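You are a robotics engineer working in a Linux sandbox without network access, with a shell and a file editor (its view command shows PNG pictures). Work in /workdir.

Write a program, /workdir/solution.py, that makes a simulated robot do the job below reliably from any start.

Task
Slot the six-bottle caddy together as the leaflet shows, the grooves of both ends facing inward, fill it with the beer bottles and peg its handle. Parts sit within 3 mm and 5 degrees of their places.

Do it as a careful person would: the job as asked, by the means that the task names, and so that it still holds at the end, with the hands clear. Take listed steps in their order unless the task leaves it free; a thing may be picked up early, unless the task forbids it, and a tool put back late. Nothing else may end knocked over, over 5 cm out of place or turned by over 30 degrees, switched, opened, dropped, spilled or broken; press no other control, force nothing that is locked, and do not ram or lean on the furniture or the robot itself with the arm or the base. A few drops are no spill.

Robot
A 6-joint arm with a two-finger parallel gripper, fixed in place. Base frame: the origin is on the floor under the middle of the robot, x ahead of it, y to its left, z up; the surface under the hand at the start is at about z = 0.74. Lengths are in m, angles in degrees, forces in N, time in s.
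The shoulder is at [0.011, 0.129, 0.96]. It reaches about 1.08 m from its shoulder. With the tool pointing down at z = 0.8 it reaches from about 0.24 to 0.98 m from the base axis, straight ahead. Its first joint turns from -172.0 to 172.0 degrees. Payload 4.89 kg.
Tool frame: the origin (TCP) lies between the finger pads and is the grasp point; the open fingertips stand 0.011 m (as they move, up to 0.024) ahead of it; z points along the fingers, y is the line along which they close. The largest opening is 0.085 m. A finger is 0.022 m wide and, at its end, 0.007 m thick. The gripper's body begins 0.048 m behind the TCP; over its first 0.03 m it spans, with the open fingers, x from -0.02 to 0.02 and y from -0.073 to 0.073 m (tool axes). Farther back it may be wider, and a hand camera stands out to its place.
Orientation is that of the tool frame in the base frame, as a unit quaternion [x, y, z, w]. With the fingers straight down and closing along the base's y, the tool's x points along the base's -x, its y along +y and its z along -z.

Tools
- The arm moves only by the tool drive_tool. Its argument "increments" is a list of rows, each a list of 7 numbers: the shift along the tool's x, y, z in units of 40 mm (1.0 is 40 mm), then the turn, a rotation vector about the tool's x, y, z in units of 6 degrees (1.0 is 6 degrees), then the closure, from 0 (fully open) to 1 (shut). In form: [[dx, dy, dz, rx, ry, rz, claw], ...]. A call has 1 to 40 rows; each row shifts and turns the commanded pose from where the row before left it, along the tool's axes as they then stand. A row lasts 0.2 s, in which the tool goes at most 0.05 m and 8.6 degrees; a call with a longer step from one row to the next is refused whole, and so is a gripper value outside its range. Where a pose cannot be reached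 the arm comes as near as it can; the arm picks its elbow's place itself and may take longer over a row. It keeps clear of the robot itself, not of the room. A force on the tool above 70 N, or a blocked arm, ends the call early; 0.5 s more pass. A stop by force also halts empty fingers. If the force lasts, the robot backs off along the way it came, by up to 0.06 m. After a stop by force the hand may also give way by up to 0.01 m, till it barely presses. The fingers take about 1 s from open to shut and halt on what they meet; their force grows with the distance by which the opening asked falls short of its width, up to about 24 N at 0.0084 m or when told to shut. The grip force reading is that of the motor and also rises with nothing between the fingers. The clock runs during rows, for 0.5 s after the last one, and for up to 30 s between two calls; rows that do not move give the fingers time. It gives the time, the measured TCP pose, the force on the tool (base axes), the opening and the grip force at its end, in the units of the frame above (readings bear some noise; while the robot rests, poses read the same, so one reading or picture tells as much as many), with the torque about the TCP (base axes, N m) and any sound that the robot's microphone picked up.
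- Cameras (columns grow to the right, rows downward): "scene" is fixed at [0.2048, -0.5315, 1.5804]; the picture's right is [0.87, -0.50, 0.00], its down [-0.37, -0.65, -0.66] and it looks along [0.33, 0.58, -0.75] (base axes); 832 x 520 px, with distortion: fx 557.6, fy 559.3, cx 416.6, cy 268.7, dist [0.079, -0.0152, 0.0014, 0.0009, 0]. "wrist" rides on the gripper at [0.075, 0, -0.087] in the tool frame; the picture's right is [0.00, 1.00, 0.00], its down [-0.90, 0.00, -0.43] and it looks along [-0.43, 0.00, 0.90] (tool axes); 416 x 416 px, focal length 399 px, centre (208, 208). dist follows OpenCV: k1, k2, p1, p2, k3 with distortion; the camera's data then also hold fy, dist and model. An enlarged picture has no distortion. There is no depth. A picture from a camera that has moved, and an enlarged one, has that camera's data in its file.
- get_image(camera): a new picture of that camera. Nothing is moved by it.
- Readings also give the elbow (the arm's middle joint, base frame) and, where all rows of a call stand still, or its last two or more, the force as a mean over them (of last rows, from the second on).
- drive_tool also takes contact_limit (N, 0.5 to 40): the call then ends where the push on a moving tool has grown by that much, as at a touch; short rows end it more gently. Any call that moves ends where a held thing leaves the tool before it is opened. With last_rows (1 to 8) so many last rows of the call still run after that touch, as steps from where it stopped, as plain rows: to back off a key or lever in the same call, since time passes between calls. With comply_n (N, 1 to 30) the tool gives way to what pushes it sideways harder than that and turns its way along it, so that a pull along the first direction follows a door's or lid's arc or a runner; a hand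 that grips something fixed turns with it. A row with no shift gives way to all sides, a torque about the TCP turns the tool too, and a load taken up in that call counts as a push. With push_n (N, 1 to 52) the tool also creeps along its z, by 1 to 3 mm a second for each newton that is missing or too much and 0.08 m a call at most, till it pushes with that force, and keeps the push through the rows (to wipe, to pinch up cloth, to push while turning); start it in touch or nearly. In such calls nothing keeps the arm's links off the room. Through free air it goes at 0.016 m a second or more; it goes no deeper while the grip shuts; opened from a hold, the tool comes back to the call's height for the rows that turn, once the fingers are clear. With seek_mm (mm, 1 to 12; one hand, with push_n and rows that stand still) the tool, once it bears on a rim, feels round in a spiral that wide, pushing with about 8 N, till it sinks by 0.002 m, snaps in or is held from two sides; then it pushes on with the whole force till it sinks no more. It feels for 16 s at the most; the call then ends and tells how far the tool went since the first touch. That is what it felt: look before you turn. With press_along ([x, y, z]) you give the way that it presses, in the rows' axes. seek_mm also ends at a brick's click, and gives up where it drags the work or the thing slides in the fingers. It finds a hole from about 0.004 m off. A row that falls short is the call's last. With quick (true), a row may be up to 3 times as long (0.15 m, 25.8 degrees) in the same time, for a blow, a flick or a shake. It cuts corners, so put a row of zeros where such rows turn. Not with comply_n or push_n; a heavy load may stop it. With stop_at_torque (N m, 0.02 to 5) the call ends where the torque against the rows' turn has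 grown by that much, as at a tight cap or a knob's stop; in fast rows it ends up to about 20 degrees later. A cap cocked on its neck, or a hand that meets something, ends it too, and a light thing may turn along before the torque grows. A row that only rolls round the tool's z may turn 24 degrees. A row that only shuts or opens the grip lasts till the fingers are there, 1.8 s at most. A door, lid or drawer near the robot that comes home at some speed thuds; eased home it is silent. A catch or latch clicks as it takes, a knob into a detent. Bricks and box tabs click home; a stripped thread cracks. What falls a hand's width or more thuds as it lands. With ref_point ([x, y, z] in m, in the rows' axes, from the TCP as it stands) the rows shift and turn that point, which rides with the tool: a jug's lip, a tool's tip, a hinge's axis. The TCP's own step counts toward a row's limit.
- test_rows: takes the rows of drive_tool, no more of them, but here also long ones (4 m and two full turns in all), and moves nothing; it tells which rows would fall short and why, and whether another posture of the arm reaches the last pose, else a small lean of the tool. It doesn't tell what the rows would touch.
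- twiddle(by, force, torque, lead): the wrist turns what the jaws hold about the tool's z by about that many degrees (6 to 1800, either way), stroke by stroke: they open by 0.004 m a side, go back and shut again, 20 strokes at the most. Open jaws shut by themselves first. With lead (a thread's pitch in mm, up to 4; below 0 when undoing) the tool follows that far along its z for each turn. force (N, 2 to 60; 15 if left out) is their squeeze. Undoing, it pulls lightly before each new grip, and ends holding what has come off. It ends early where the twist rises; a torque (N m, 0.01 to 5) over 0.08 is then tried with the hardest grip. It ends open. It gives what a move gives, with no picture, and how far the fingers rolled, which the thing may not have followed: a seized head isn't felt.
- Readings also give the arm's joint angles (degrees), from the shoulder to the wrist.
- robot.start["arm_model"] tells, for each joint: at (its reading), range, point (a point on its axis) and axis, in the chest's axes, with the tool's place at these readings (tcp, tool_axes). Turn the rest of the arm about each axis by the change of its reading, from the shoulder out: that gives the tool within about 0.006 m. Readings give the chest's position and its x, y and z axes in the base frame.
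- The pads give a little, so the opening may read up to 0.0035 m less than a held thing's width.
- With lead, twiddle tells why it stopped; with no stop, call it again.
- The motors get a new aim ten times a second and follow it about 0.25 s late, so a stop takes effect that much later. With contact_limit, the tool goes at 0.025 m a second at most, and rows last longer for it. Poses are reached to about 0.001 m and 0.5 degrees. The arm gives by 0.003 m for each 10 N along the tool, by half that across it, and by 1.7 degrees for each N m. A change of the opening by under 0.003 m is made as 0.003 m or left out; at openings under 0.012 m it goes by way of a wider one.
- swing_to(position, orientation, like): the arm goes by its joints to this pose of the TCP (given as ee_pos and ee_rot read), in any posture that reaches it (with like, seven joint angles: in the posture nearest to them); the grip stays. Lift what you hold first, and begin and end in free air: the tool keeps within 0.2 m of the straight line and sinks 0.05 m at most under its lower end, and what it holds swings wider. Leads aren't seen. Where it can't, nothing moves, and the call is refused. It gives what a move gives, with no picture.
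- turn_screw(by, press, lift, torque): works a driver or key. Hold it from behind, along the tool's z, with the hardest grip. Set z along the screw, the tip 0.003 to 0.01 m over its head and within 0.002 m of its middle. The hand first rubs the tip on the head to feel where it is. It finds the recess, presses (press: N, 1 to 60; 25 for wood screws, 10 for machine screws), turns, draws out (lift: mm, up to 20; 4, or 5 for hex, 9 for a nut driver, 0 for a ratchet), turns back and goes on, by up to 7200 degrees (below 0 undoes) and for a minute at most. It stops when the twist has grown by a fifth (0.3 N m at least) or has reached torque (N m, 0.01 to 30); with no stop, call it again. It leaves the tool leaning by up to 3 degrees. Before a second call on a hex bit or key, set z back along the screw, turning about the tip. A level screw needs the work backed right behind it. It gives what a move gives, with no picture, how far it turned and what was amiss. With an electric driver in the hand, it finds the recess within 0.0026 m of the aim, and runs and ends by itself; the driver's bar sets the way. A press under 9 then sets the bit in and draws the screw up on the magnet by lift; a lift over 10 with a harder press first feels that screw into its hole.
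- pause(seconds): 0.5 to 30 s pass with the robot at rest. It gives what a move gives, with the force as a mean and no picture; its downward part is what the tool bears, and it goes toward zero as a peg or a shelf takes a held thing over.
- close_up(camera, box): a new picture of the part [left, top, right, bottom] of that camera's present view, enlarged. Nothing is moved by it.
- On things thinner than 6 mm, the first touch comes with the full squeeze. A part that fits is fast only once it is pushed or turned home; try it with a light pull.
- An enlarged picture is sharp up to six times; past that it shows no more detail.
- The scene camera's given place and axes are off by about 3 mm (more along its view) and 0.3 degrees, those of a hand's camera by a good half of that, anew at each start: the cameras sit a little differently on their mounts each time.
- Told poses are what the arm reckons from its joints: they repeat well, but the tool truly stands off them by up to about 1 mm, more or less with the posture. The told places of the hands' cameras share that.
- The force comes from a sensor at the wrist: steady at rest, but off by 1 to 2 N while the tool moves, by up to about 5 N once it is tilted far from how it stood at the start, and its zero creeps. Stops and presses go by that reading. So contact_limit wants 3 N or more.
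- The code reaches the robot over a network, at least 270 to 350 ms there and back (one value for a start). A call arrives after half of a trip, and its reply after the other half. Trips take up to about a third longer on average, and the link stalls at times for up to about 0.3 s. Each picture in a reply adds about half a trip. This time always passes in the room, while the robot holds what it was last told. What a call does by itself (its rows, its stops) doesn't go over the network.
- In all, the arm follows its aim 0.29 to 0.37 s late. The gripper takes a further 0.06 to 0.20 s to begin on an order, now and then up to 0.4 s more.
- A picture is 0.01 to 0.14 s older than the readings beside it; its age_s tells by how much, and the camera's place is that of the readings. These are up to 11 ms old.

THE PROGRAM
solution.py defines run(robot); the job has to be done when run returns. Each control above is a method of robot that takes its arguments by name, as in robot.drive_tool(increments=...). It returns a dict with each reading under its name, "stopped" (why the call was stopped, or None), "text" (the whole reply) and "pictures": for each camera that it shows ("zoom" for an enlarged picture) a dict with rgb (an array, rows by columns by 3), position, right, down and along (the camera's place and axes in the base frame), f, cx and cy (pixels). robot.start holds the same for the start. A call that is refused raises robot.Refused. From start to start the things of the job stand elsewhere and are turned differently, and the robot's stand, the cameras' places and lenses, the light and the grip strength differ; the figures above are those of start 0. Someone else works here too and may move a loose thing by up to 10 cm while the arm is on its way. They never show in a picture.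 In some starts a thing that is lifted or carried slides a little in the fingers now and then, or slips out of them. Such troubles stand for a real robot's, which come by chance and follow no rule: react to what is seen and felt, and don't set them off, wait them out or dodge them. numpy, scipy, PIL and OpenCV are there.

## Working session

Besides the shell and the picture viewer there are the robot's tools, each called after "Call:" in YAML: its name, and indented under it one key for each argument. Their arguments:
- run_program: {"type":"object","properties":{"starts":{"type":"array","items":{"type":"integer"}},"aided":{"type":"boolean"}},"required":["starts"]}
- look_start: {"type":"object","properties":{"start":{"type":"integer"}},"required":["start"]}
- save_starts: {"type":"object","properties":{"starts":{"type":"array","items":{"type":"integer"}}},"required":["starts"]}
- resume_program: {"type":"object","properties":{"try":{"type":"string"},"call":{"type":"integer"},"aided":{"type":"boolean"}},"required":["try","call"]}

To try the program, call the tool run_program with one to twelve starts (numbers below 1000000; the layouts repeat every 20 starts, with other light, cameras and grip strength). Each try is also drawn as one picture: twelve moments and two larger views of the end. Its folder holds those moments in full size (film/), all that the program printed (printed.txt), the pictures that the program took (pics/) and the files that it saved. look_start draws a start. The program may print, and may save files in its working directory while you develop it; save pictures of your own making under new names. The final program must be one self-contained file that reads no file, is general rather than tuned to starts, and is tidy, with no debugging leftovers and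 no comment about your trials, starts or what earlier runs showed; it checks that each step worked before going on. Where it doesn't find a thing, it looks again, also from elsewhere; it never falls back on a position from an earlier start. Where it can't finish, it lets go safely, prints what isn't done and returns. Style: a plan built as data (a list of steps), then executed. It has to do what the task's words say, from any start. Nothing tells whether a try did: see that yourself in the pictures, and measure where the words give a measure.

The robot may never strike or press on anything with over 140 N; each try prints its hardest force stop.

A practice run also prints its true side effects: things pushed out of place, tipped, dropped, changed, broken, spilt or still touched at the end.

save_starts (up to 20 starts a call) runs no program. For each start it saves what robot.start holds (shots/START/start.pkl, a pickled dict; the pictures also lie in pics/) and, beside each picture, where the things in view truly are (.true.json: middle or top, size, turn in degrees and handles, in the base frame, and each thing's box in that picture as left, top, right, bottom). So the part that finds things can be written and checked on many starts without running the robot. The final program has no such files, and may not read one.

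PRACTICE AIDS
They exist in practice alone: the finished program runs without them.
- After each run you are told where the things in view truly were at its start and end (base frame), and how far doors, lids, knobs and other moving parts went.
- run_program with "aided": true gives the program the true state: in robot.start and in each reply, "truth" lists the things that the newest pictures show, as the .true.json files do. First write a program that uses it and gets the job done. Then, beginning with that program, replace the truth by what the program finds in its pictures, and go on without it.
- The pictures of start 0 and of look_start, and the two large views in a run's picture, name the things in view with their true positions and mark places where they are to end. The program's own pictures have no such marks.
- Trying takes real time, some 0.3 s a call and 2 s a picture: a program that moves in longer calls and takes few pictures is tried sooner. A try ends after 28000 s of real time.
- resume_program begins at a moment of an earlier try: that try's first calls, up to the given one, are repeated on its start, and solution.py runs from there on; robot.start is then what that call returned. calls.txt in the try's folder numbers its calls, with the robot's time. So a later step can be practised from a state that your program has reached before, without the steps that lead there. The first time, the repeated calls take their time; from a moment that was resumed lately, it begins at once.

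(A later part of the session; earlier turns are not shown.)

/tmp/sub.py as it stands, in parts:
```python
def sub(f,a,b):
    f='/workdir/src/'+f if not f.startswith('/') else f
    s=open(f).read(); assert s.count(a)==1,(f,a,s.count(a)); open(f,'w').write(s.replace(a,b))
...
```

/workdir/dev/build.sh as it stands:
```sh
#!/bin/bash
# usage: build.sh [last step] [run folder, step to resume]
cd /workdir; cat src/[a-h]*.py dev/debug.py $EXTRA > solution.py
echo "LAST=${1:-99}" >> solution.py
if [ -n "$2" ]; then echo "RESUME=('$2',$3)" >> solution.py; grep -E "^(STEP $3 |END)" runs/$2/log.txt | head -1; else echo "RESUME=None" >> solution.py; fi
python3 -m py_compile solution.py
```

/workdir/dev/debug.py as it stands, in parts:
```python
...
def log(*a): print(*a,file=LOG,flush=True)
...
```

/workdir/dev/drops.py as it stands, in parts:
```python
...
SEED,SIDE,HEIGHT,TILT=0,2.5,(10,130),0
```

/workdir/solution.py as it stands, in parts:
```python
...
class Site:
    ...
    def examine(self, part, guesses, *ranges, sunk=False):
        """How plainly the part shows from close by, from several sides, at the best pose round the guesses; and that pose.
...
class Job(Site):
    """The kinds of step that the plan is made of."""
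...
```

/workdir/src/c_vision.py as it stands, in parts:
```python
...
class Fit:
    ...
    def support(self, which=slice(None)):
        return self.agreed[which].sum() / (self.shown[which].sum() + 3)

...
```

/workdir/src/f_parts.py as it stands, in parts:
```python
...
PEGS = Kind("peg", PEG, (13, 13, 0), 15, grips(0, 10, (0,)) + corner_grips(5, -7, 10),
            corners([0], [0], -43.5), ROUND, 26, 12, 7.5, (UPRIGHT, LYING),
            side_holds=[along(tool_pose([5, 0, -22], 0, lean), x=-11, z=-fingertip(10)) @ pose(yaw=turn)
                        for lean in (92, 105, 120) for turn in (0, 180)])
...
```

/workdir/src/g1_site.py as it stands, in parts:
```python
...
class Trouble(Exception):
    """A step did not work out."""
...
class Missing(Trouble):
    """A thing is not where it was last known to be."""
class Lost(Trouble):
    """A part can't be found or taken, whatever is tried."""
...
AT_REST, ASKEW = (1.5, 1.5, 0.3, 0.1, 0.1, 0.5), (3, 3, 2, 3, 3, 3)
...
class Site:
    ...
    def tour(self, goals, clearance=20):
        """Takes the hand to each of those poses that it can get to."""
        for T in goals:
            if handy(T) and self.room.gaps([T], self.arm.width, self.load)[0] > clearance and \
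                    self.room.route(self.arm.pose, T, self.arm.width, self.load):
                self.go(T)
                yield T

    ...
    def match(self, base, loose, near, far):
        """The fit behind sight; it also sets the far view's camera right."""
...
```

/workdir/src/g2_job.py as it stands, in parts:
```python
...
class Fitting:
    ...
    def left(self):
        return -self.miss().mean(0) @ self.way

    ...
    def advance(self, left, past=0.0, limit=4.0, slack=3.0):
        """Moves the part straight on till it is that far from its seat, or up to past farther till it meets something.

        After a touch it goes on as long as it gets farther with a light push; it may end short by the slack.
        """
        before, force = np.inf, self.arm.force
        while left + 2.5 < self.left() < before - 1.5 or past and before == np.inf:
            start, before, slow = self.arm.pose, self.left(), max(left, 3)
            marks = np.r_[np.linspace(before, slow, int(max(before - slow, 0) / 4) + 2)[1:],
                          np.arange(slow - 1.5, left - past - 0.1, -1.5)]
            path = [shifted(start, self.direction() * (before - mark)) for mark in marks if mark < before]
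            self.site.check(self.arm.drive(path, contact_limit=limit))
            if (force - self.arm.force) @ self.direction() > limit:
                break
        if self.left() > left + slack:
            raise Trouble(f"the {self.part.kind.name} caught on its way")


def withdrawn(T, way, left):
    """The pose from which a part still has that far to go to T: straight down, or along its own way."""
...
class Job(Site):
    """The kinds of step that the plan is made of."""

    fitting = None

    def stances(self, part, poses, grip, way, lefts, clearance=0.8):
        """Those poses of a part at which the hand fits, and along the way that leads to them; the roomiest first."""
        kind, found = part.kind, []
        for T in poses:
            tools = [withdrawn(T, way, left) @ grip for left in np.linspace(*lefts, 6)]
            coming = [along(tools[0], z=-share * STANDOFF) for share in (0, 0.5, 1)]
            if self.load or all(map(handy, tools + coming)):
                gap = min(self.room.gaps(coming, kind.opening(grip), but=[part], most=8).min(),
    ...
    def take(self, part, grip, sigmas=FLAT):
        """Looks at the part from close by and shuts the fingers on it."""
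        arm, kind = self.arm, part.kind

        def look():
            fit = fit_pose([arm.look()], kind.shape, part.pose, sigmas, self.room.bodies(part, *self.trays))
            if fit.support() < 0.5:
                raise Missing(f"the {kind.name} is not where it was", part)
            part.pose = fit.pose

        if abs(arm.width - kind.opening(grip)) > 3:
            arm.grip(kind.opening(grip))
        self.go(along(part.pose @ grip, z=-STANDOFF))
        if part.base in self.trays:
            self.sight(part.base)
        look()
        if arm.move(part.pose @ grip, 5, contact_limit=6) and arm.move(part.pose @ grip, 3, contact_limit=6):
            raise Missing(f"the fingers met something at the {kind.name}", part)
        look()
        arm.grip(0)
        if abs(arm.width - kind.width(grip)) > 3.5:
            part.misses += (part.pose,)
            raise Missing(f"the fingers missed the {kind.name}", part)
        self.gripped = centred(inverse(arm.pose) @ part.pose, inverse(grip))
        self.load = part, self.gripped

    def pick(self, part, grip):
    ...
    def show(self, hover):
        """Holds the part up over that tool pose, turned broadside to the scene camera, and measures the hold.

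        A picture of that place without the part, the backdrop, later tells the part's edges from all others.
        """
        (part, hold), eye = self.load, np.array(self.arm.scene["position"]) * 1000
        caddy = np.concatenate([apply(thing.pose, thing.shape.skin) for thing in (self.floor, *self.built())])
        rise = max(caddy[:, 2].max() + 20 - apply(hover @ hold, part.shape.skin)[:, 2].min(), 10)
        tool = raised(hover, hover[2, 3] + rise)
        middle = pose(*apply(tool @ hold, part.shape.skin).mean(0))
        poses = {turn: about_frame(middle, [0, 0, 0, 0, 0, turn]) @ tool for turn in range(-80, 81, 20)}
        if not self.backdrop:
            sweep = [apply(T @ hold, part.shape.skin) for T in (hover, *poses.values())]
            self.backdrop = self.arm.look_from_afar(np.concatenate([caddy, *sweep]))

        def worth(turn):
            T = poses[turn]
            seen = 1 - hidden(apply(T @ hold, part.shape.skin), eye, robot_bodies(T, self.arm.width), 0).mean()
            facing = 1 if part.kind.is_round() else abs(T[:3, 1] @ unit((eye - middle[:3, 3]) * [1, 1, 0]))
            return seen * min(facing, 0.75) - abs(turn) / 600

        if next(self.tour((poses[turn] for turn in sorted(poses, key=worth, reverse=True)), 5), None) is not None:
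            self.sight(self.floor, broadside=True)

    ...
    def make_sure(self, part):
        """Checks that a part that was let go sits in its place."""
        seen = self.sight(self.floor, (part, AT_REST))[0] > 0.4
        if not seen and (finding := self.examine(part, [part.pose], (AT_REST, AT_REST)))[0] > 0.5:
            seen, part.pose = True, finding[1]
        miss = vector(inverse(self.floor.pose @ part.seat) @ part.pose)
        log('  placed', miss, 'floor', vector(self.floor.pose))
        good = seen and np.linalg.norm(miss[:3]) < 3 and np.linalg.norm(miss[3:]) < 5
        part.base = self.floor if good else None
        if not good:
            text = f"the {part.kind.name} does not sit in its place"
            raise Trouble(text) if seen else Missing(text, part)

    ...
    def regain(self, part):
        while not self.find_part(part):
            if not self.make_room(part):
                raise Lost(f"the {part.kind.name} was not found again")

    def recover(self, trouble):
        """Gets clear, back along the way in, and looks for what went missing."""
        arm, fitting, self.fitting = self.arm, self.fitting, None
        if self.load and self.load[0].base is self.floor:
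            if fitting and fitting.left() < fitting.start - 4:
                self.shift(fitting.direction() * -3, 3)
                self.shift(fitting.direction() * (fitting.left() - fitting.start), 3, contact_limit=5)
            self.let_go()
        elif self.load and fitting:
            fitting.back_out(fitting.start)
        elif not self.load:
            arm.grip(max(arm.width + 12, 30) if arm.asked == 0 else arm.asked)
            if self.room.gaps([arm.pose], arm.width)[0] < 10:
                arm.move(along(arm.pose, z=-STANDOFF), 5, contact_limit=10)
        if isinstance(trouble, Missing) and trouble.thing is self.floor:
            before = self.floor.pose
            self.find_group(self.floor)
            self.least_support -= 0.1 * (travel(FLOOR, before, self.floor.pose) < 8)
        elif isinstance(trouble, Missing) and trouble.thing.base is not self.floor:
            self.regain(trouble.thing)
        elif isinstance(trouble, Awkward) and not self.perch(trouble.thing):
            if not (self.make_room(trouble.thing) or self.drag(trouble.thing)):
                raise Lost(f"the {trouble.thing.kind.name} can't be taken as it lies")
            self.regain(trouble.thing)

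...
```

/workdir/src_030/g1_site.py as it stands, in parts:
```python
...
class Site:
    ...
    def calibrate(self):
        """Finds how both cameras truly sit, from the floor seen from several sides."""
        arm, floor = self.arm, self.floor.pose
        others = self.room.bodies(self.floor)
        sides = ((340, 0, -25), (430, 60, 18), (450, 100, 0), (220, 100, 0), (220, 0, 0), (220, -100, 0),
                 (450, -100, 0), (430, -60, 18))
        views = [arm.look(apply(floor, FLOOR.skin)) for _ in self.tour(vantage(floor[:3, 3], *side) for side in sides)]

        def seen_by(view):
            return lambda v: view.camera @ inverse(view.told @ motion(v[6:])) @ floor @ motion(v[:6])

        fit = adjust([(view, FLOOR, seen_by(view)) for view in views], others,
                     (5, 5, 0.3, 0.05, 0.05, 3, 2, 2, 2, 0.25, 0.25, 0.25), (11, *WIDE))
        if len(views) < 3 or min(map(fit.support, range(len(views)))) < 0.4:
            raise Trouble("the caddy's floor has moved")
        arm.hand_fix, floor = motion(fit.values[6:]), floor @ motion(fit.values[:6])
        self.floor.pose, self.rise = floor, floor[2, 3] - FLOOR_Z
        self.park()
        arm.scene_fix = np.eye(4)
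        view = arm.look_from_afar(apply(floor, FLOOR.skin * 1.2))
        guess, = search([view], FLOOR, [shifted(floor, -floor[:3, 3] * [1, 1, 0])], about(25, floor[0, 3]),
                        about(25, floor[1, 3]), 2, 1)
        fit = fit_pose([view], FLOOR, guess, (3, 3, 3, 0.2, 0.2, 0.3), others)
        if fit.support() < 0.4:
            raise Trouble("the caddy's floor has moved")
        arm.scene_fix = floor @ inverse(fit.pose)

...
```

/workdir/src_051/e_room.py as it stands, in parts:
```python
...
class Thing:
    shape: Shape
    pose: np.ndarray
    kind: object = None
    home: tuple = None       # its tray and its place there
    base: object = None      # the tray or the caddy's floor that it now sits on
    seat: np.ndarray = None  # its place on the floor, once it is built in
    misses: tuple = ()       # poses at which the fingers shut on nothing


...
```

```bash
cd /workdir && python3 - <<'E'
exec(open('/tmp/sub.py').read())
f='g2_job.py'
sub(f,'''            raise Trouble(f"the {self.part.kind.name} caught on its way")
''','''            raise Trouble(f"the {self.part.kind.name} caught on its way")
        if past and self.left() < left - past + 1.5:
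            raise Trouble(f"the {self.part.kind.name} did not meet its seat")
''')
sub(f,'''        if next(self.tour((poses[turn] for turn in sorted(poses, key=worth, reverse=True)), 5), None) is not None:
''','''        turns = sorted(poses, key=worth, reverse=True)[self.showings % 3:]
        self.showings += 1
        if next(self.tour((poses[turn] for turn in turns), 5), None) is not None:
''')
sub(f,"        self.load = part, self.gripped\n","        self.load, self.showings = (part, self.gripped), 0\n")
sub(f,"    fitting = None\n","    fitting, showings = None, 0\n")
sub(f,"""        A picture of that place without the part, the backdrop, later tells the part's edges from all others.
""","""        A picture of that place without the part, the backdrop, later tells the part's edges from all others.
        Each further showing of one hold is from another side.
""")
sub(f,"(part, AT_REST))[0] > 0.4","(part, AT_REST))[0] > (0.62 if part.kind is PEGS else 0.4)")
sub(f,"""        if fit.support() < 0.5:
            raise Missing("the handle""","""        if fit.support() < 0.4:
            raise Missing("the handle""")
sub(f,'''                raise Lost(f"the {trouble.thing.kind.name} can't be taken as it lies")
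''','''                trouble.thing.misses += (trouble.thing.pose,)
''')
sub(f,'''f"the {part.kind.name} was not found again"''','''f"the {part.kind.name} was not found where it can be taken"''')
sub('e_room.py',"# poses at which the fingers shut on nothing","# poses at which it seemed to be but could not be taken")
E
grep -n "past" src/g2_job.py; cat dev/drops.py; cat dev/sum.sh
```

```text
89:        """Steps past an edge that is met that far from the seat; gives the corners that bear on it, if any."""
103:        """Slides the part round on the edge that it bears on; tells whether it sank past it."""
110:        """Gets the part past an edge that it meets that far from its seat and that leaves it this play.
133:    def advance(self, left, past=0.0, limit=4.0, slack=3.0):
134:        """Moves the part straight on till it is that far from its seat, or up to past farther till it meets something.
139:        while left + 2.5 < self.left() < before - 1.5 or past and before == np.inf:
142:                          np.arange(slow - 1.5, left - past - 0.1, -1.5)]
149:        if past and self.left() < left - past + 1.5:
277:        """Lowers a part of that kind to one of the seats, past the gates: (distance from the seat, play) pairs."""
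# ---- practice only: lets parts fall so that the recovery can be tried
_pick=Job.pick; DROPPED=set(); RNG=[]
def pick(s,part,grip):
    _pick(s,part,grip)
    if not RNG: RNG.append(np.random.default_rng(int(s.arm.scene['rgb'].sum())+SEED))
    if STEP[0] in DROPS and STEP[0] not in DROPPED:
        r=RNG[0]; v=np.r_[r.normal(size=2)*SIDE,r.uniform(*HEIGHT)]
        log('DROP',STEP[0],v); s.shift(v*[0,0,1],30)
        s.check(s.arm.move(about_frame(s.arm.pads(),[0,0,0,TILT*r.uniform(-1,1),0,0])@shifted(s.arm.pose,v*[1,1,0]),20))
        DROPPED.add(STEP[0]); s.arm.grip(s.arm.width+5); s.arm.grip(0); s.check(None); log('STILL HELD')
Job.pick=pick
SEED,SIDE,HEIGHT,TILT=0,2.5,(10,130),0
#!/bin/bash
# usage: sum.sh prefix: one block per run
for d in /workdir/runs/$1*; do echo "== $(basename $d) $(grep -E '^(END)' $d/log.txt) taps $(grep -c 'feel \[[0-9]' $d/log.txt)"; awk '/^STEP/{s=$2} /^TROUBLE|^GAVE|^FAILED|SLID/{print "  " s, $0}' $d/log.txt | cut -c1-110 | head -${2:-8}; done
```

```bash
cd /workdir && sed -n '/^STEP 11/,/^STEP 12/p' runs/051_start149/log.txt | sed -E 's/^(  fit \[[0-9, ]*\]) (\[[^]]*\]).*(\[[^]]*\] sup).*\[.* +([0-9.]+ +[0-9.]+) *\] \[.* ([0-9]+ +[0-9]+)\].*/\1 \2 \3 \4 \5/' | cut -c1-140 | head -120
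```

```text
STEP 11 short divider call 381 real 794 cpu 75
  choose [629.53 417.57 811.39] grip [1] roll -74
   d382 t820 r38 [628.6 367.8 862.5] F [ 1.1 -0.3  0.1] M [-0.03 -0.   -0.01] w18.0    
  fit [383, 384] [ 0.7  -0.39  0.39 -0.01  0.02  0.01] sup [0.76 0.93] [216 341] 0.1s
  fit [385] [-0.18 -0.13  0.11  0.    0.   -0.12] sup [0.89] [193] 0.0s
   d386 t824 r10 [630.2 386.3 820.9] F [ 1.1 -0.1 -0.7] M [-0.05  0.02  0.01] w18.0 {'contact_limit': 6}   
  fit [387] [0.19 0.28 0.07 0.   0.   0.06] sup [0.88] [234] 0.0s
   d388 t826 r1 [630.3 386.2 821. ] F [ 1.8 -0.2 -0.4] M [-0.04 -0.    0.01] w9.2    
   d389 t828 r4 [630.3 386.1 837. ] F [ 0.7 -0.1 -1.5] M [-0.07  0.01 -0.03] w9.2    
   d391 t836 r31 [ 709.8  222.6 1050.4] F [ 0.  -0.4  0.3] M [-0.02  0.04  0.02] w8.8    
  fit [392, 393] [-0.04 -0.01  0.29 -0.01  0.02  0.09] [ 0.01  0.02 -0.08 -0.04 -0.09  0.06] sup 0.97 0.3 152 124
  rehold 392 show [-0.45  1.61  0.56]
  fit [392, 393] [ 0.08 -0.18  0.12 -0.01  0.01  0.02] [-0.09 -0.01 -0.09 -0.04 -0.07  0.02] sup 0.92 0.78 159 124
   d394 t841 r12 [709.2 221.4 930.3] F [ 0.6 -0.5  0.7] M [-0.04  0.06  0.02] w8.8    
  fit [395, 396] [ 0.13 -0.01  0.45  0.04  0.05 -0.07] [-0.36  0.59  0.25 -0.02 -0.91  0.01] sup 0.89 0.4 148  95
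  SLID 395  [-0.36  1.55  2.61]
  fit [395, 396] [0.01 0.   0.46 0.04 0.04 0.  ] [-0.11 -0.02 -0.04 -0.01  0.03  0.05] sup 0.98 0.75 149  92
   d397 t845 r6 [707.1 222.2 918.7] F [ 0.5  0.5 -0.6] M [-0.03  0.05  0.01] w8.8    
  align 398 [-0.34 -0.07  0.33 -0.34  0.25  0.16]
   d399 t847 r2 [707.2 222.3 910.5] F [0.5 0.1 1.4] M [-0.03 -0.03  0.04] w8.8    
   d400 t848 r2 [707.2 222.2 904.2] F [1.4 0.1 0. ] M [-0.04  0.01  0.01] w8.8    
  feel [] level 84.0 left 74.6 miss [-0.18 -0.08 74.68 -0.18  0.24 74.52] felt [0. 0. 0. 0. 0. 0.]
   d401 t851 r10 [707.6 222.  864.5] F [ 0.5 -0.6  1.2] M [-0.02  0.04  0.02] w8.8 {'contact_limit': 4.0}   
  advance 35.0 -> 34.9
  fit [402, 403] [ 0.03  0.88  0.83  0.03  0.   -0.02] [-0.08  0.05 -0.02 -0.    0.   -0.02] sup 0.97 0.62 94  29
   d404 t855 r4 [707.1 222.2 864.7] F [ 1.5 -0.1  1. ] M [-0.05 -0.13  0.02] w8.8    
   d405 t856 r4 [706.5 221.8 865.5] F [1.6 0.5 1.3] M [ 0.03 -0.33  0.04] w8.8    
   d406 t858 r4 [706.4 222.7 865. ] F [ 2.8 -0.3  1.2] M [-0.03 -0.38  0.01] w8.8    
   d407 t860 r4 [706.3 222.4 864.7] F [ 2.4  0.4 -0.4] M [ 0.08 -0.36  0.04] w8.8    
  align 407 [ 0.31  0.17 -0.22  0.3   0.36  0.22]
   d408 t861 r2 [706.1 221.7 858.2] F [-0.3  0.2  3. ] M [-0.06 -0.32 -0.01] w8.8    
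  feel [0] level 30.0 left 28.5 miss [ 0.14 -0.68 28.28  0.14 -0.52 28.72] felt [0. 0. 0. 0. 0. 0.]
   d409 t863 r3 [706.6 221.8 863.4] F [ 0.3 -0.2 -0.2] M [-0.02  0.01  0.01] w8.8    
  fit [410, 411] [ 0.2   0.83  0.94  0.04 -0.    0.06] [-0.02  0.04 -0.02 -0.    0.02 -0.03] sup 0.97 0.63 94  32
   d412 t866 r4 [705.2 222.6 865.6] F [3.  0.5 0.7] M [ 0.07 -0.53  0.04] w8.8    
   d413 t868 r4 [704.5 222.4 864.5] F [3.1 0.5 0.9] M [ 0.05 -0.43  0.04] w8.8    
  align 413 [-0.21 -0.   -0.54 -0.21  0.31 -0.06]
   d414 t869 r2 [704.3 221.9 858.4] F [-0.2 -1.   3.6] M [-0.14 -0.32 -0.05] w8.8    
  feel [0] level 30.0 left 28.5 miss [-0.52 -0.47 28.37 -0.52 -0.31 28.7 ] felt [-0.48 -0.29  0.    0.    0.   -0.07]
   d415 t871 r3 [704.4 222.5 862.3] F [ 1.2 -0.6 -0.3] M [-0.09 -0.21 -0.01] w8.8    
  fit [416, 417] [-0.05  1.34  0.96  0.03 -0.01  0.3 ] [-0.03  0.06 -0.04 -0.01  0.04 -0.03] sup 0.97 0.65 91  28
   d418 t874 r5 [704.5 221.3 865.7] F [3.1 0.6 0.8] M [ 0.03 -0.44  0.04] w8.8    
  align 418 [ 0.36 -0.08  0.66  0.36 -0.27  1.  ]
   d419 t876 r2 [703.8 221.3 858.4] F [ 0.4 -0.8  3.7] M [-0.12 -0.31 -0.03] w8.8    
  feel [0] level 30.0 left 28.6 miss [-0.19 -0.24 28.35 -0.2  -0.47 28.85] felt [ 0.45 -0.86 -0.    0.    0.    0.01]
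   d420 t877 r3 [703.9 221.2 863.1] F [ 0.2 -0.3 -0.2] M [-0.04  0.04  0.01] w8.8    
  fit [421, 422] [ 0.23  0.67  1.12  0.03 -0.01  0.14] [-0.01  0.06 -0.01 -0.    0.04 -0.04] sup 0.97 0.68 92  33
   d423 t881 r5 [703.2 223.5 865.4] F [3.5 0.4 1. ] M [ 0.05 -0.53  0.04] w8.8    
   d424 t883 r4 [702.3 223.3 865.2] F [3.5 0.4 0.6] M [ 0.05 -0.49  0.05] w8.8    
  align 424 [-0.17  0.06  0.07 -0.18 -0.18  0.56]
   d425 t884 r2 [702.  223.2 858.3] F [1.9 0.4 4.2] M [ 0.03 -0.54  0.02] w8.8    
  feel [1] level 30.0 left 28.4 miss [-0.47 -0.06 28.17 -0.47 -0.29 28.66] felt [-0.38  0.74  0.    0.    0.   -0.11]
   d426 t886 r3 [702.1 223.  862.3] F [ 0.5  0.  -0.6] M [-0.02 -0.01  0.  ] w8.8    
  fit [427, 428] [-0.01  1.67  0.81  0.04 -0.02  0.3 ] [-0.02  0.03 -0.02 -0.    0.08 -0.03] sup 0.97 0.7 92  24
   d429 t889 r5 [700.9 221.5 866.2] F [3.7 1.  1. ] M [ 0.1  -0.51  0.03] w8.8    
   d431 t892 r4 [700.5 221.6 864.4] F [ 3.3  1.1 -0.1] M [ 0.1  -0.44  0.04] w8.8    
  align 431 [-0.32  0.35 -0.51 -0.32  0.33 -0.47]
   d432 t893 r2 [700.6 221.1 858.4] F [ 1.  -0.1  4.6] M [-0.08 -0.42 -0.01] w8.8    
  feel [0] level 30.0 left 28.6 miss [-0.02 -0.33 28.47 -0.02 -0.23 28.72] felt [-0.51 -0.97 -0.    0.    0.   -0.05]
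   d433 t894 r3 [700.3 221.4 862.4] F [ 3.   0.6 -1.5] M [ 0.06 -0.36  0.03] w8.8    
  fit [434, 435] [-0.46  1.71  0.98  0.04 -0.02  0.35] [-0.03  0.02  0.   -0.    0.28 -0.03] sup 0.97 0.78 92  29
   d436 t898 r5 [700.6 222.3 865.9] F [ 0.8  0.2 -0.1] M [-0.03 -0.02 -0.01] w8.8    
  align 437 [0.35 0.31 0.86 0.35 0.33 0.82]
   d438 t900 r2 [700.7 222.  858.4] F [ 0.7 -0.3  4.1] M [-0.04 -0.32  0.  ] w8.8    
  feel [1] level 30.0 left 28.4 miss [ 0.47  0.15 28.35  0.47  0.3  28.52] felt [0.88 0.65 0.   0.   0.   0.05]
   d439 t901 r3 [700.7 222.1 863.3] F [ 0.4  0.3 -0.5] M [-0.03  0.06  0.  ] w8.8    
  fit [440, 441] [ 0.11  0.12  1.16  0.03 -0.01  0.02] [-0.03  0.02  0.02 -0.    0.27 -0.03] sup 0.97 0.8 95  22
   d442 t905 r4 [700.5 221.8 865.1] F [ 0.9 -0.2 -0.1] M [-0.05 -0.06 -0.01] w8.8    
   d443 t907 r4 [700.2 221.5 865.4] F [2.4 0.1 0.2] M [ 0.03 -0.37  0.01] w8.8    
   d444 t908 r4 [700.3 221.4 865.5] F [2.1 0.9 1.1] M [ 0.02 -0.29  0.02] w8.8    
   d445 t910 r4 [700.6 220.6 865.4] F [ 1.1  0.1 -0.2] M [ 0.03 -0.1   0.02] w8.8    
   d446 t912 r4 [700.2 221.5 865. ] F [2.7 0.5 1.3] M [ 0.02 -0.47  0.02] w8.8    
  align 446 [ 0.03 -0.03 -0.17  0.03  0.37 -0.02]
   d447 t913 r2 [700.3 221.3 858.6] F [1. 0. 3.] M [-0.06 -0.33  0.01] w8.8    
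  feel [0] level 30.0 left 28.5 miss [ 0.14 -0.23 28.43  0.14  0.17 28.58] felt [ 0.93 -0.08 -0.    0.    0.   -0.18]
   d448 t915 r3 [700.6 221.3 863.8] F [ 1.   0.5 -0.8] M [-0.02  0.01 -0.01] w8.8    
  fit [449, 450] [ 0.33 -0.16  1.18  0.04 -0.02  0.03] [-0.03 -0.01  0.02 -0.01  0.28  0.01] sup 0.97 0.77 96  23
   d451 t919 r5 [699.2 222.8 865. ] F [3.1 0.6 0. ] M [ 0.03 -0.46  0.03] w8.8    
   d452 t920 r4 [699.  223.5 866.1] F [3.1 0.7 1. ] M [ 0.09 -0.46  0.04] w8.8    
  align 452 [0.06 0.18 0.88 0.06 0.15 0.9 ]
   d453 t922 r2 [698.8 222.9 858.2] F [ 3.6 -1.7  4.8] M [-0.24 -0.81 -0.11] w8.8    
  feel [1] level 30.0 left 28.1 miss [ 0.15 -0.6  27.96  0.15 -0.52 28.29] felt [-0.61  1.67  0.    0.    0.    0.03]
   d454 t923 r3 [698.5 223.4 863. ] F [ 1.2  0.4 -0.3] M [-0.01 -0.04  0.01] w8.8    
  fit [455, 456] [ 0.12  1.98  1.04  0.04 -0.03  0.36] [ 0.15 -0.05  0.    0.    0.39 -0.  ] sup 0.97 0.85 94  23
   d457 t927 r5 [697.3 221.2 865.9] F [3.8 0.9 1.1] M [ 0.05 -0.53  0.04] w8.8    
   d458 t929 r4 [697.5 220.5 864.8] F [3.8 0.9 1.2] M [ 0.06 -0.53  0.04] w8.8    
   d459 t930 r4 [696.6 220.8 865.4] F [4.  0.7 1.2] M [ 0.05 -0.53  0.02] w8.8    
  align 459 [-0.29  0.11  0.3  -0.3  -0.17  0.46]
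   d460 t932 r2 [696.3 220.8 858.3] F [ 0.2 -0.4  5.1] M [-0.06 -0.5  -0.02] w8.8    
  feel [0] level 30.0 left 28.3 miss [-0.45 -0.03 28.19 -0.45 -0.36 28.5 ] felt [-0.51 -0.97 -0.    0.    0.   -0.05]
   d461 t933 r3 [696.8 220.9 862.6] F [ 0.6 -0.2 -0.4] M [-0.01 -0.06 -0.  ] w8.8    
TROUBLE 461 Trouble('the short divider does not go in')
   d464 t940 r23 [695.9 220.7 930.2] F [ 0.7  0.4 -0.6] M [-0.03  0.03  0.01] w8.8    
   d465 t943 r10 [ 697.6  221.6 1053.3] F [0.3 0.7 0.3] M [0.01 0.05 0.02] w8.8    
  fit [466, 467] [-0.8   0.47  0.12 -0.01 -0.01  0.28] [ 0.39 -0.45 -0.19 -0.05  0.09 -0.13] sup 0.94 0.94 156 121
   d468 t948 r10 [697.8 221.  930.3] F [ 0.5 -0.3  0.5] M [-0.02  0.05  0.04] w8.8    
  fit [469, 470] [ 0.14 -0.28  0.46 -0.01  0.    0.03] [-0.08  0.55  0.01  0.07 -0.78  0.01] sup 0.85 0.42 144  88
  SLID 469  [-0.    0.9   2.64]
  fit [469, 470] [-0.01  0.05  0.5  -0.02  0.   -0.02] [-0.01 -0.02 -0.01  0.02  0.01  0.07] sup 0.97 0.84 127  86
   d471 t952 r6 [695.4 220.8 919.1] F [0.9 0.6 0.5] M [0.   0.04 0.03] w8.8    
  align 472 [-0.4  -0.46 -0.03 -0.41 -0.44  0.2 ]
   d473 t954 r2 [695.5 220.7 910.7] F [-0.1  0.   1. ] M [-0.02  0.06 -0.  ] w8.8    
   d474 t955 r2 [695.4 220.7 904.8] F [ 0.2 -0.5  0.7] M [-0.03  0.05  0.01] w8.8    
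  feel [] level 84.0 left 74.9 miss [-0.34 -0.54 74.82 -0.34 -0.52 75.05] felt [0. 0. 0. 0. 0. 0.]
   d475 t958 r10 [695.7 220.8 864.2] F [0.5 0.2 0.9] M [-0.01  0.06  0.04] w8.8 {'contact_limit': 4.0}   
  advance 35.0 -> 34.3
  fit [476, 477] [ 0.49  1.3   0.87  0.02 -0.02  0.06] [-0.09  0.02 -0.02 -0.    0.    0.02] sup 0.96 0.79 75  25
   d478 t961 r4 [694.6 221.9 865.8] F [2.8 0.9 1.6] M [ 0.03 -0.36  0.05] w8.8    
   d479 t963 r4 [694.6 221.5 865.1] F [2.4 0.8 1.2] M [ 0.06 -0.37  0.05] w8.8    
  align 479 [ 0.22 -0.16 -0.32  0.22 -0.29 -0.05]
   d480 t964 r2 [694.3 220.6 859. ] F [2.2 0.2 4.5] M [ 0.07 -0.64  0.06] w8.8    
  feel [1] level 30.0 left 28.9 miss [ 0.34 -0.98 28.55  0.34 -0.91 29.29] felt [0. 0. 0. 0. 0. 0.]
   d481 t966 r3 [694.4 220.9 862.7] F [ 2.3  0.9 -0.7] M [ 0.02 -0.24  0.03] w8.8    
  fit [482, 483] [ 0.22  0.43  1.16 -0.    0.    0.04] [-0.15  0.03 -0.02 -0.01 -0.01  0.01] sup 0.96 0.73 70  27
   d484 t969 r5 [693.3 222.7 866.3] F [3.3 0.7 1.3] M [-0.02 -0.44  0.02] w8.8    
   d485 t971 r4 [693.6 222.1 865.4] F [2.7 1.  0.5] M [ 0.04 -0.4   0.04] w8.8    
  align 485 [ 0.2  -0.06 -0.31  0.2  -0.   -0.07]
   d486 t972 r2 [693.3 222.4 859. ] F [ 1.7 -0.9  4.6] M [-0.23 -0.53 -0.1 ] w8.8    
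  feel [1] level 30.0 left 28.5 miss [ 0.17  0.01 28.27  0.17 -0.17 28.82] felt [-0.48  0.36 -0.    0.    0.   -0.05]
   d487 t974 r3 [693.6 221.9 863.2] F [0.4 0.2 0.1] M [-0.01  0.05 -0.  ] w8.8    
```

```bash
cd /workdir && sed -n '/^STEP 11/,/^STEP 12/p' runs/051_start149/log.txt | sed -E 's/^(  fit \[[0-9, ]*\]) (\[[^]]*\]).*(\[[^]]*\] sup).*\[.* +([0-9.]+ +[0-9.]+) *\] \[.* ([0-9]+ +[0-9]+)\].*/\1 \2 \3 \4 \5/' | cut -c1-140 | sed -n '121,200p' | grep -v "   d.* r4 " | tail -22; OMP_NUM_THREADS=1 python3 dev/show.py 051_start149 466 467 469 470 476 477
```

```text
  align 494 [-0.38 -0.13 -0.97 -0.38 -0.33 -0.73]
   d495 t986 r2 [692.3 220.2 859. ] F [ 0.6 -0.1  3.3] M [-0.03 -0.29  0.05] w8.8    
  feel [1] level 30.0 left 28.6 miss [-0.2  -0.41 28.42 -0.2  -0.82 28.86] felt [-0.64 -0.93 -0.    0.    0.   -0.  ]
   d496 t987 r3 [692.4 220.4 863.9] F [0.5 0.2 0.3] M [0.   0.06 0.02] w8.8    
  fit [497, 498] [ 0.16  1.09  0.93  0.01 -0.02  0.22] [-0.07 -0.02 -0.02 -0.    0.02  0.04] sup 0.96 0.62 74  29
   d499 t991 r5 [692.3 222.2 865.6] F [-0.2 -0.4  0.1] M [-0.04  0.04  0.03] w8.8    
  align 503 [-0.11  0.36 -0.63 -0.12 -0.03 -0.31]
   d504 t999 r2 [693.2 222.1 858.4] F [ 1.  -1.   2.5] M [-0.13 -0.22 -0.05] w8.8    
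  feel [1] level 30.0 left 28.1 miss [ 0.19  0.14 27.86  0.19 -0.11 28.3 ] felt [ 1.11  0.16  0.    0.    0.   -0.23]
   d505 t1001 r3 [692.9 221.9 864.4] F [0.7 0.2 0.5] M [-0.01  0.05 -0.  ] w8.8    
  fit [506, 507] [-0.23  0.09  1.01  0.03 -0.03 -0.02] [-0.12 -0.01 -0.01 -0.    0.01  0.05] sup 0.96 0.75 76  25
  align 509 [ 0.23 -0.04  0.72  0.23 -0.02  0.65]
   d510 t1006 r2 [693.1 220.2 856.8] F [0.6 0.1 0.3] M [-0.02  0.05  0.01] w8.8    
   d511 t1008 r2 [693.3 220.2 851.2] F [0.7 0.2 0.7] M [-0.05  0.01  0.04] w8.8    
  feel [] level 30.0 left 20.6 miss [ 0.66  0.21 20.64  0.66  0.19 20.59] felt [ 0.45 -0.86 -0.    0.    0.    0.01]
   d512 t1011 r12 [693.4 220.2 829.9] F [0.1 0.2 1.7] M [-0.02 -0.06  0.06] w8.8 {'contact_limit': 5} stopped in row 11: the force on the to
  advance 0.0 -> -0.6
   d513 t1012 r1 [693.4 220.1 829.8] F [-0.2  0.3  0.8] M [-0.03 -0.01  0.03] w18.0    
   d514 t1014 r6 [668.6 220.4 867.5] F [0.3 0.3 1. ] M [-0.01  0.01  0.  ] w18.0    
  fit [515, 516] [-0.71 -1.    0.51  0.04 -0.02  0.02] [ 0.08  0.89  0.02  0.   -0.   -0.02] sup 0.94 0.76 63  14
  placed [ 1.08 -0.04  0.02  0.   -0.   -0.02] floor [728.67 186.82 759.06   0.04   0.02  89.99]
STEP 12 bottle call 516 real 1043 cpu 89
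```

View /workdir/view/p.png

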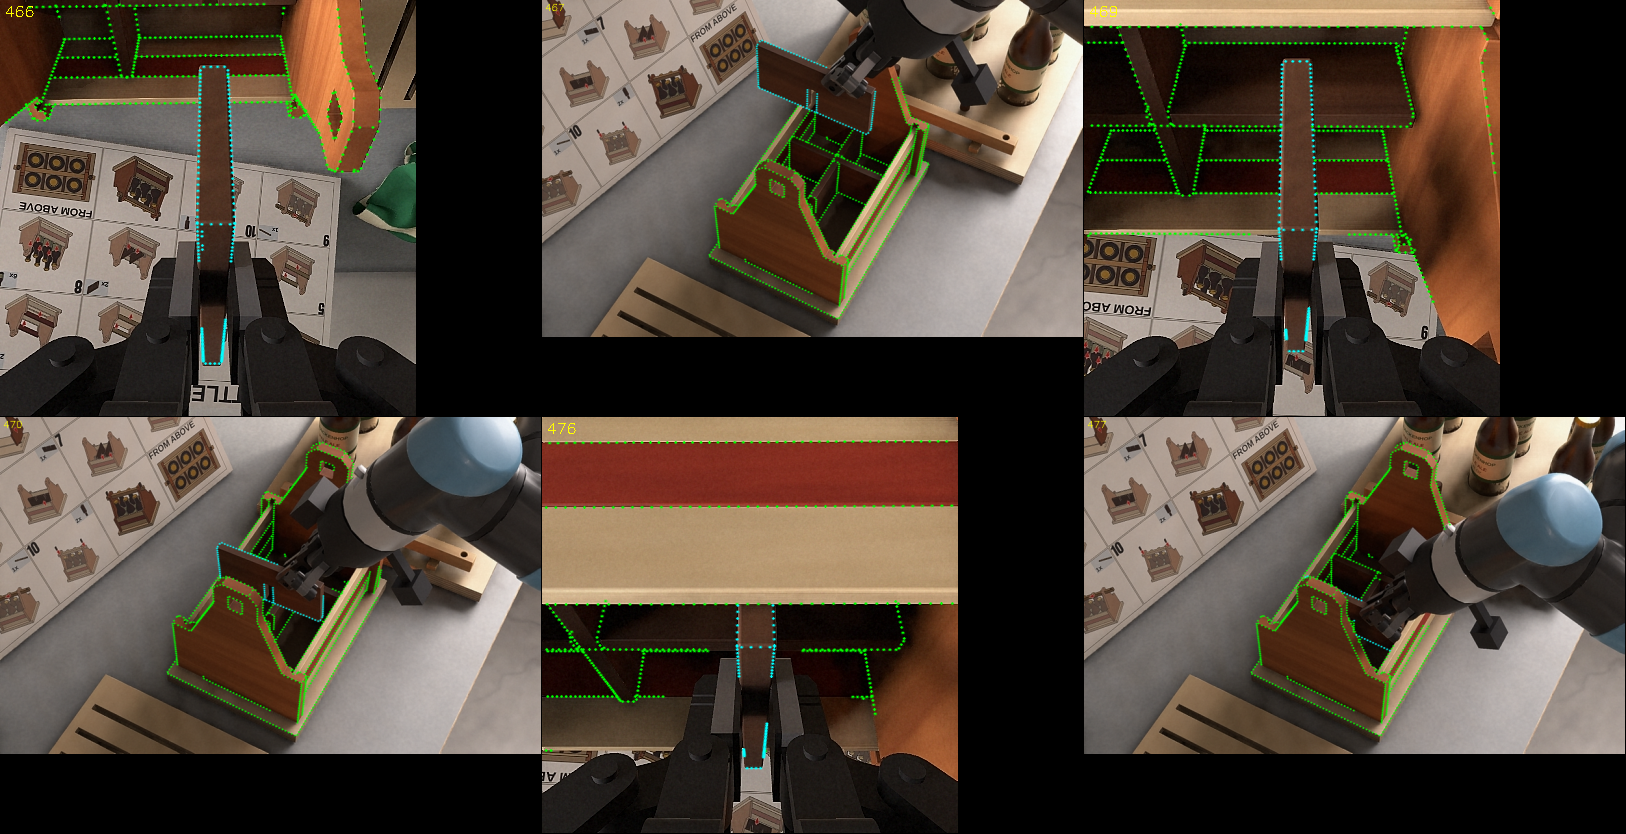

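```bash
cd /workdir && cat > /tmp/st3.py <<'E'
import glob,re,numpy as np
for f in sorted(glob.glob('/workdir/runs/05*/log.txt')):
    L=open(f).read().split('\n'); step=None; out={}
    for i,l in enumerate(L):
        if l.startswith('STEP'): step=int(l.split()[1])
        if step in (10,11):
            o=out.setdefault(step,dict(taps=0))
            if l.startswith('  choose'): o['g']=l.split('grip')[1].split()[0]; o['roll']=l.split()[-1]
            if l.startswith('  advance 35') and 'fit' not in o:
                x=next(x for x in L[i+1:] if x.startswith('  fit')); o['fit']=re.findall(r'\[([^]]*)\]',x)[1].split()[:3]
            if re.match(r'  feel \[\d',l) and 'level 30' in l: o['taps']+=1
            if re.match(r'  feel \[\]',l) and 'level 30' in l: o['miss']=re.findall(r'\[([^]]*)\]',l)[1].split()[0]
    print(f.split('/')[-2][-12:],*[' '.join(str(v) for v in o.values()).replace("'","") +' |' for o in out.values()])
E
python3 /tmp/st3.py
```

```text
050_start132 0 [0] -51 [-0.03, 0.11, 0.41] 0. | 0 [0] -62 [-0.62, 0.31, 0.1] -0.04 |
050_start134 0 [0] -43 [0.3, -0.25, -0.06] -0.19 | 0 [0] -52 [0.56, 0.2, 0.4] 0.08 |
050_start136 0 [0] 129 [-0.26, -0.04, 0.33] 0.34 | 0 [0] -44 [-0.48, -0.27, 0.97] 0.46 |
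050_start139 0 [0] -42 [0.15, -0.08, -0.47] 0.29 | 0 [0] -51 [-0.1, -0.5, 0.37] -0.03 |
050_start140 0 [0] -43 [-0.04, -0.03, 0.42] -0.31 | 0 [0] -53 [0.24, -0.28, 0.7] -0.21 |
050_start143 0 [0] -42 [0.22, -0.23, -0.34] -0.21 | 0 [0] -52 [0.04, 0.15, -0.38] 0.42 |
051_start134 0 [1] -61 [0.35, -0.1, -0.35] 0.27 | 0 [1] -76 [0.19, -0.32, 0.42] 0.03 |
051_start136 0 [0] 129 [-0.29, 0.08, -0.34] 0.26 | 0 [0] -44 [-0.71, -0.23, 0.44] 0.18 |
051_start139 0 [0] -42 [-0.53, 0.06, -0.01] 0.07 | 0 [0] -51 [-0.1, -0.1, 0.1] 0.21 |
051_start143 1 [0] -42 [0.09, -0.18, -0.34] 0.13 | 0 [0] -52 [-0.14, 0.07, -0.12] 0.43 |
051_start144 0 [0] -46 [0.01, 0.06, 0.34] -0.5 | 0 [0] -55 [-0.19, -0.24, 0.29] -0.21 |
051_start145 0 [0] -46 [0.33, 0.15, 0.93] -0.13 | 0 [0] -55 [0.07, 0.02, 0.89] -0.29 |
051_start146 0 [0] -38 [0.37, -0.06, 0.17] -0.18 | 0 [0] -47 [-0.06, 0.25, -0.44] 0.45 |
051_start147
051_start148 0 [0] -50 [-0.1, 0.18, -0.54] -0.03 | 0 [0] -61 [0.65, -0.3, 0.2] -0.26 |
051_start149 1 [0] 119 [0.51, -0.2, 0.27] 0.05 | 13 [1] -74 [0.03, 0.88, 0.83] 0.66 |
051_start150 3 [0] -45 [-0.26, -0.33, 0.01] 0.16 | 0 [0] -54 [0.1, -0.39, 1.27] -0.35 |
051_start151 0 [0] -53 [0.31, -0.02, -0.17] 0.1 | 0 [0] -91 [0.14, -0.1, 0.61] -0.1 |
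```

```bash
cd /workdir && rm -rf runs/050_* && cat > /tmp/dr.py <<'E'
DROPS={6,8}; SEED,SIDE,HEIGHT,TILT=1,5,(110,220),7
_ms=Job.make_sure
def make_sure(s,part):
    _ms(s,part)
    if part.kind is PEGS: log('  PEGCHECK',s.examine(part,[part.pose],(AT_REST,AT_REST))[0])
Job.make_sure=make_sure
E
EXTRA="dev/drops.py /tmp/dr.py" dev/build.sh && tail -3 solution.py
```

```text
Job.make_sure=make_sure
LAST=99
RESUME=None
```

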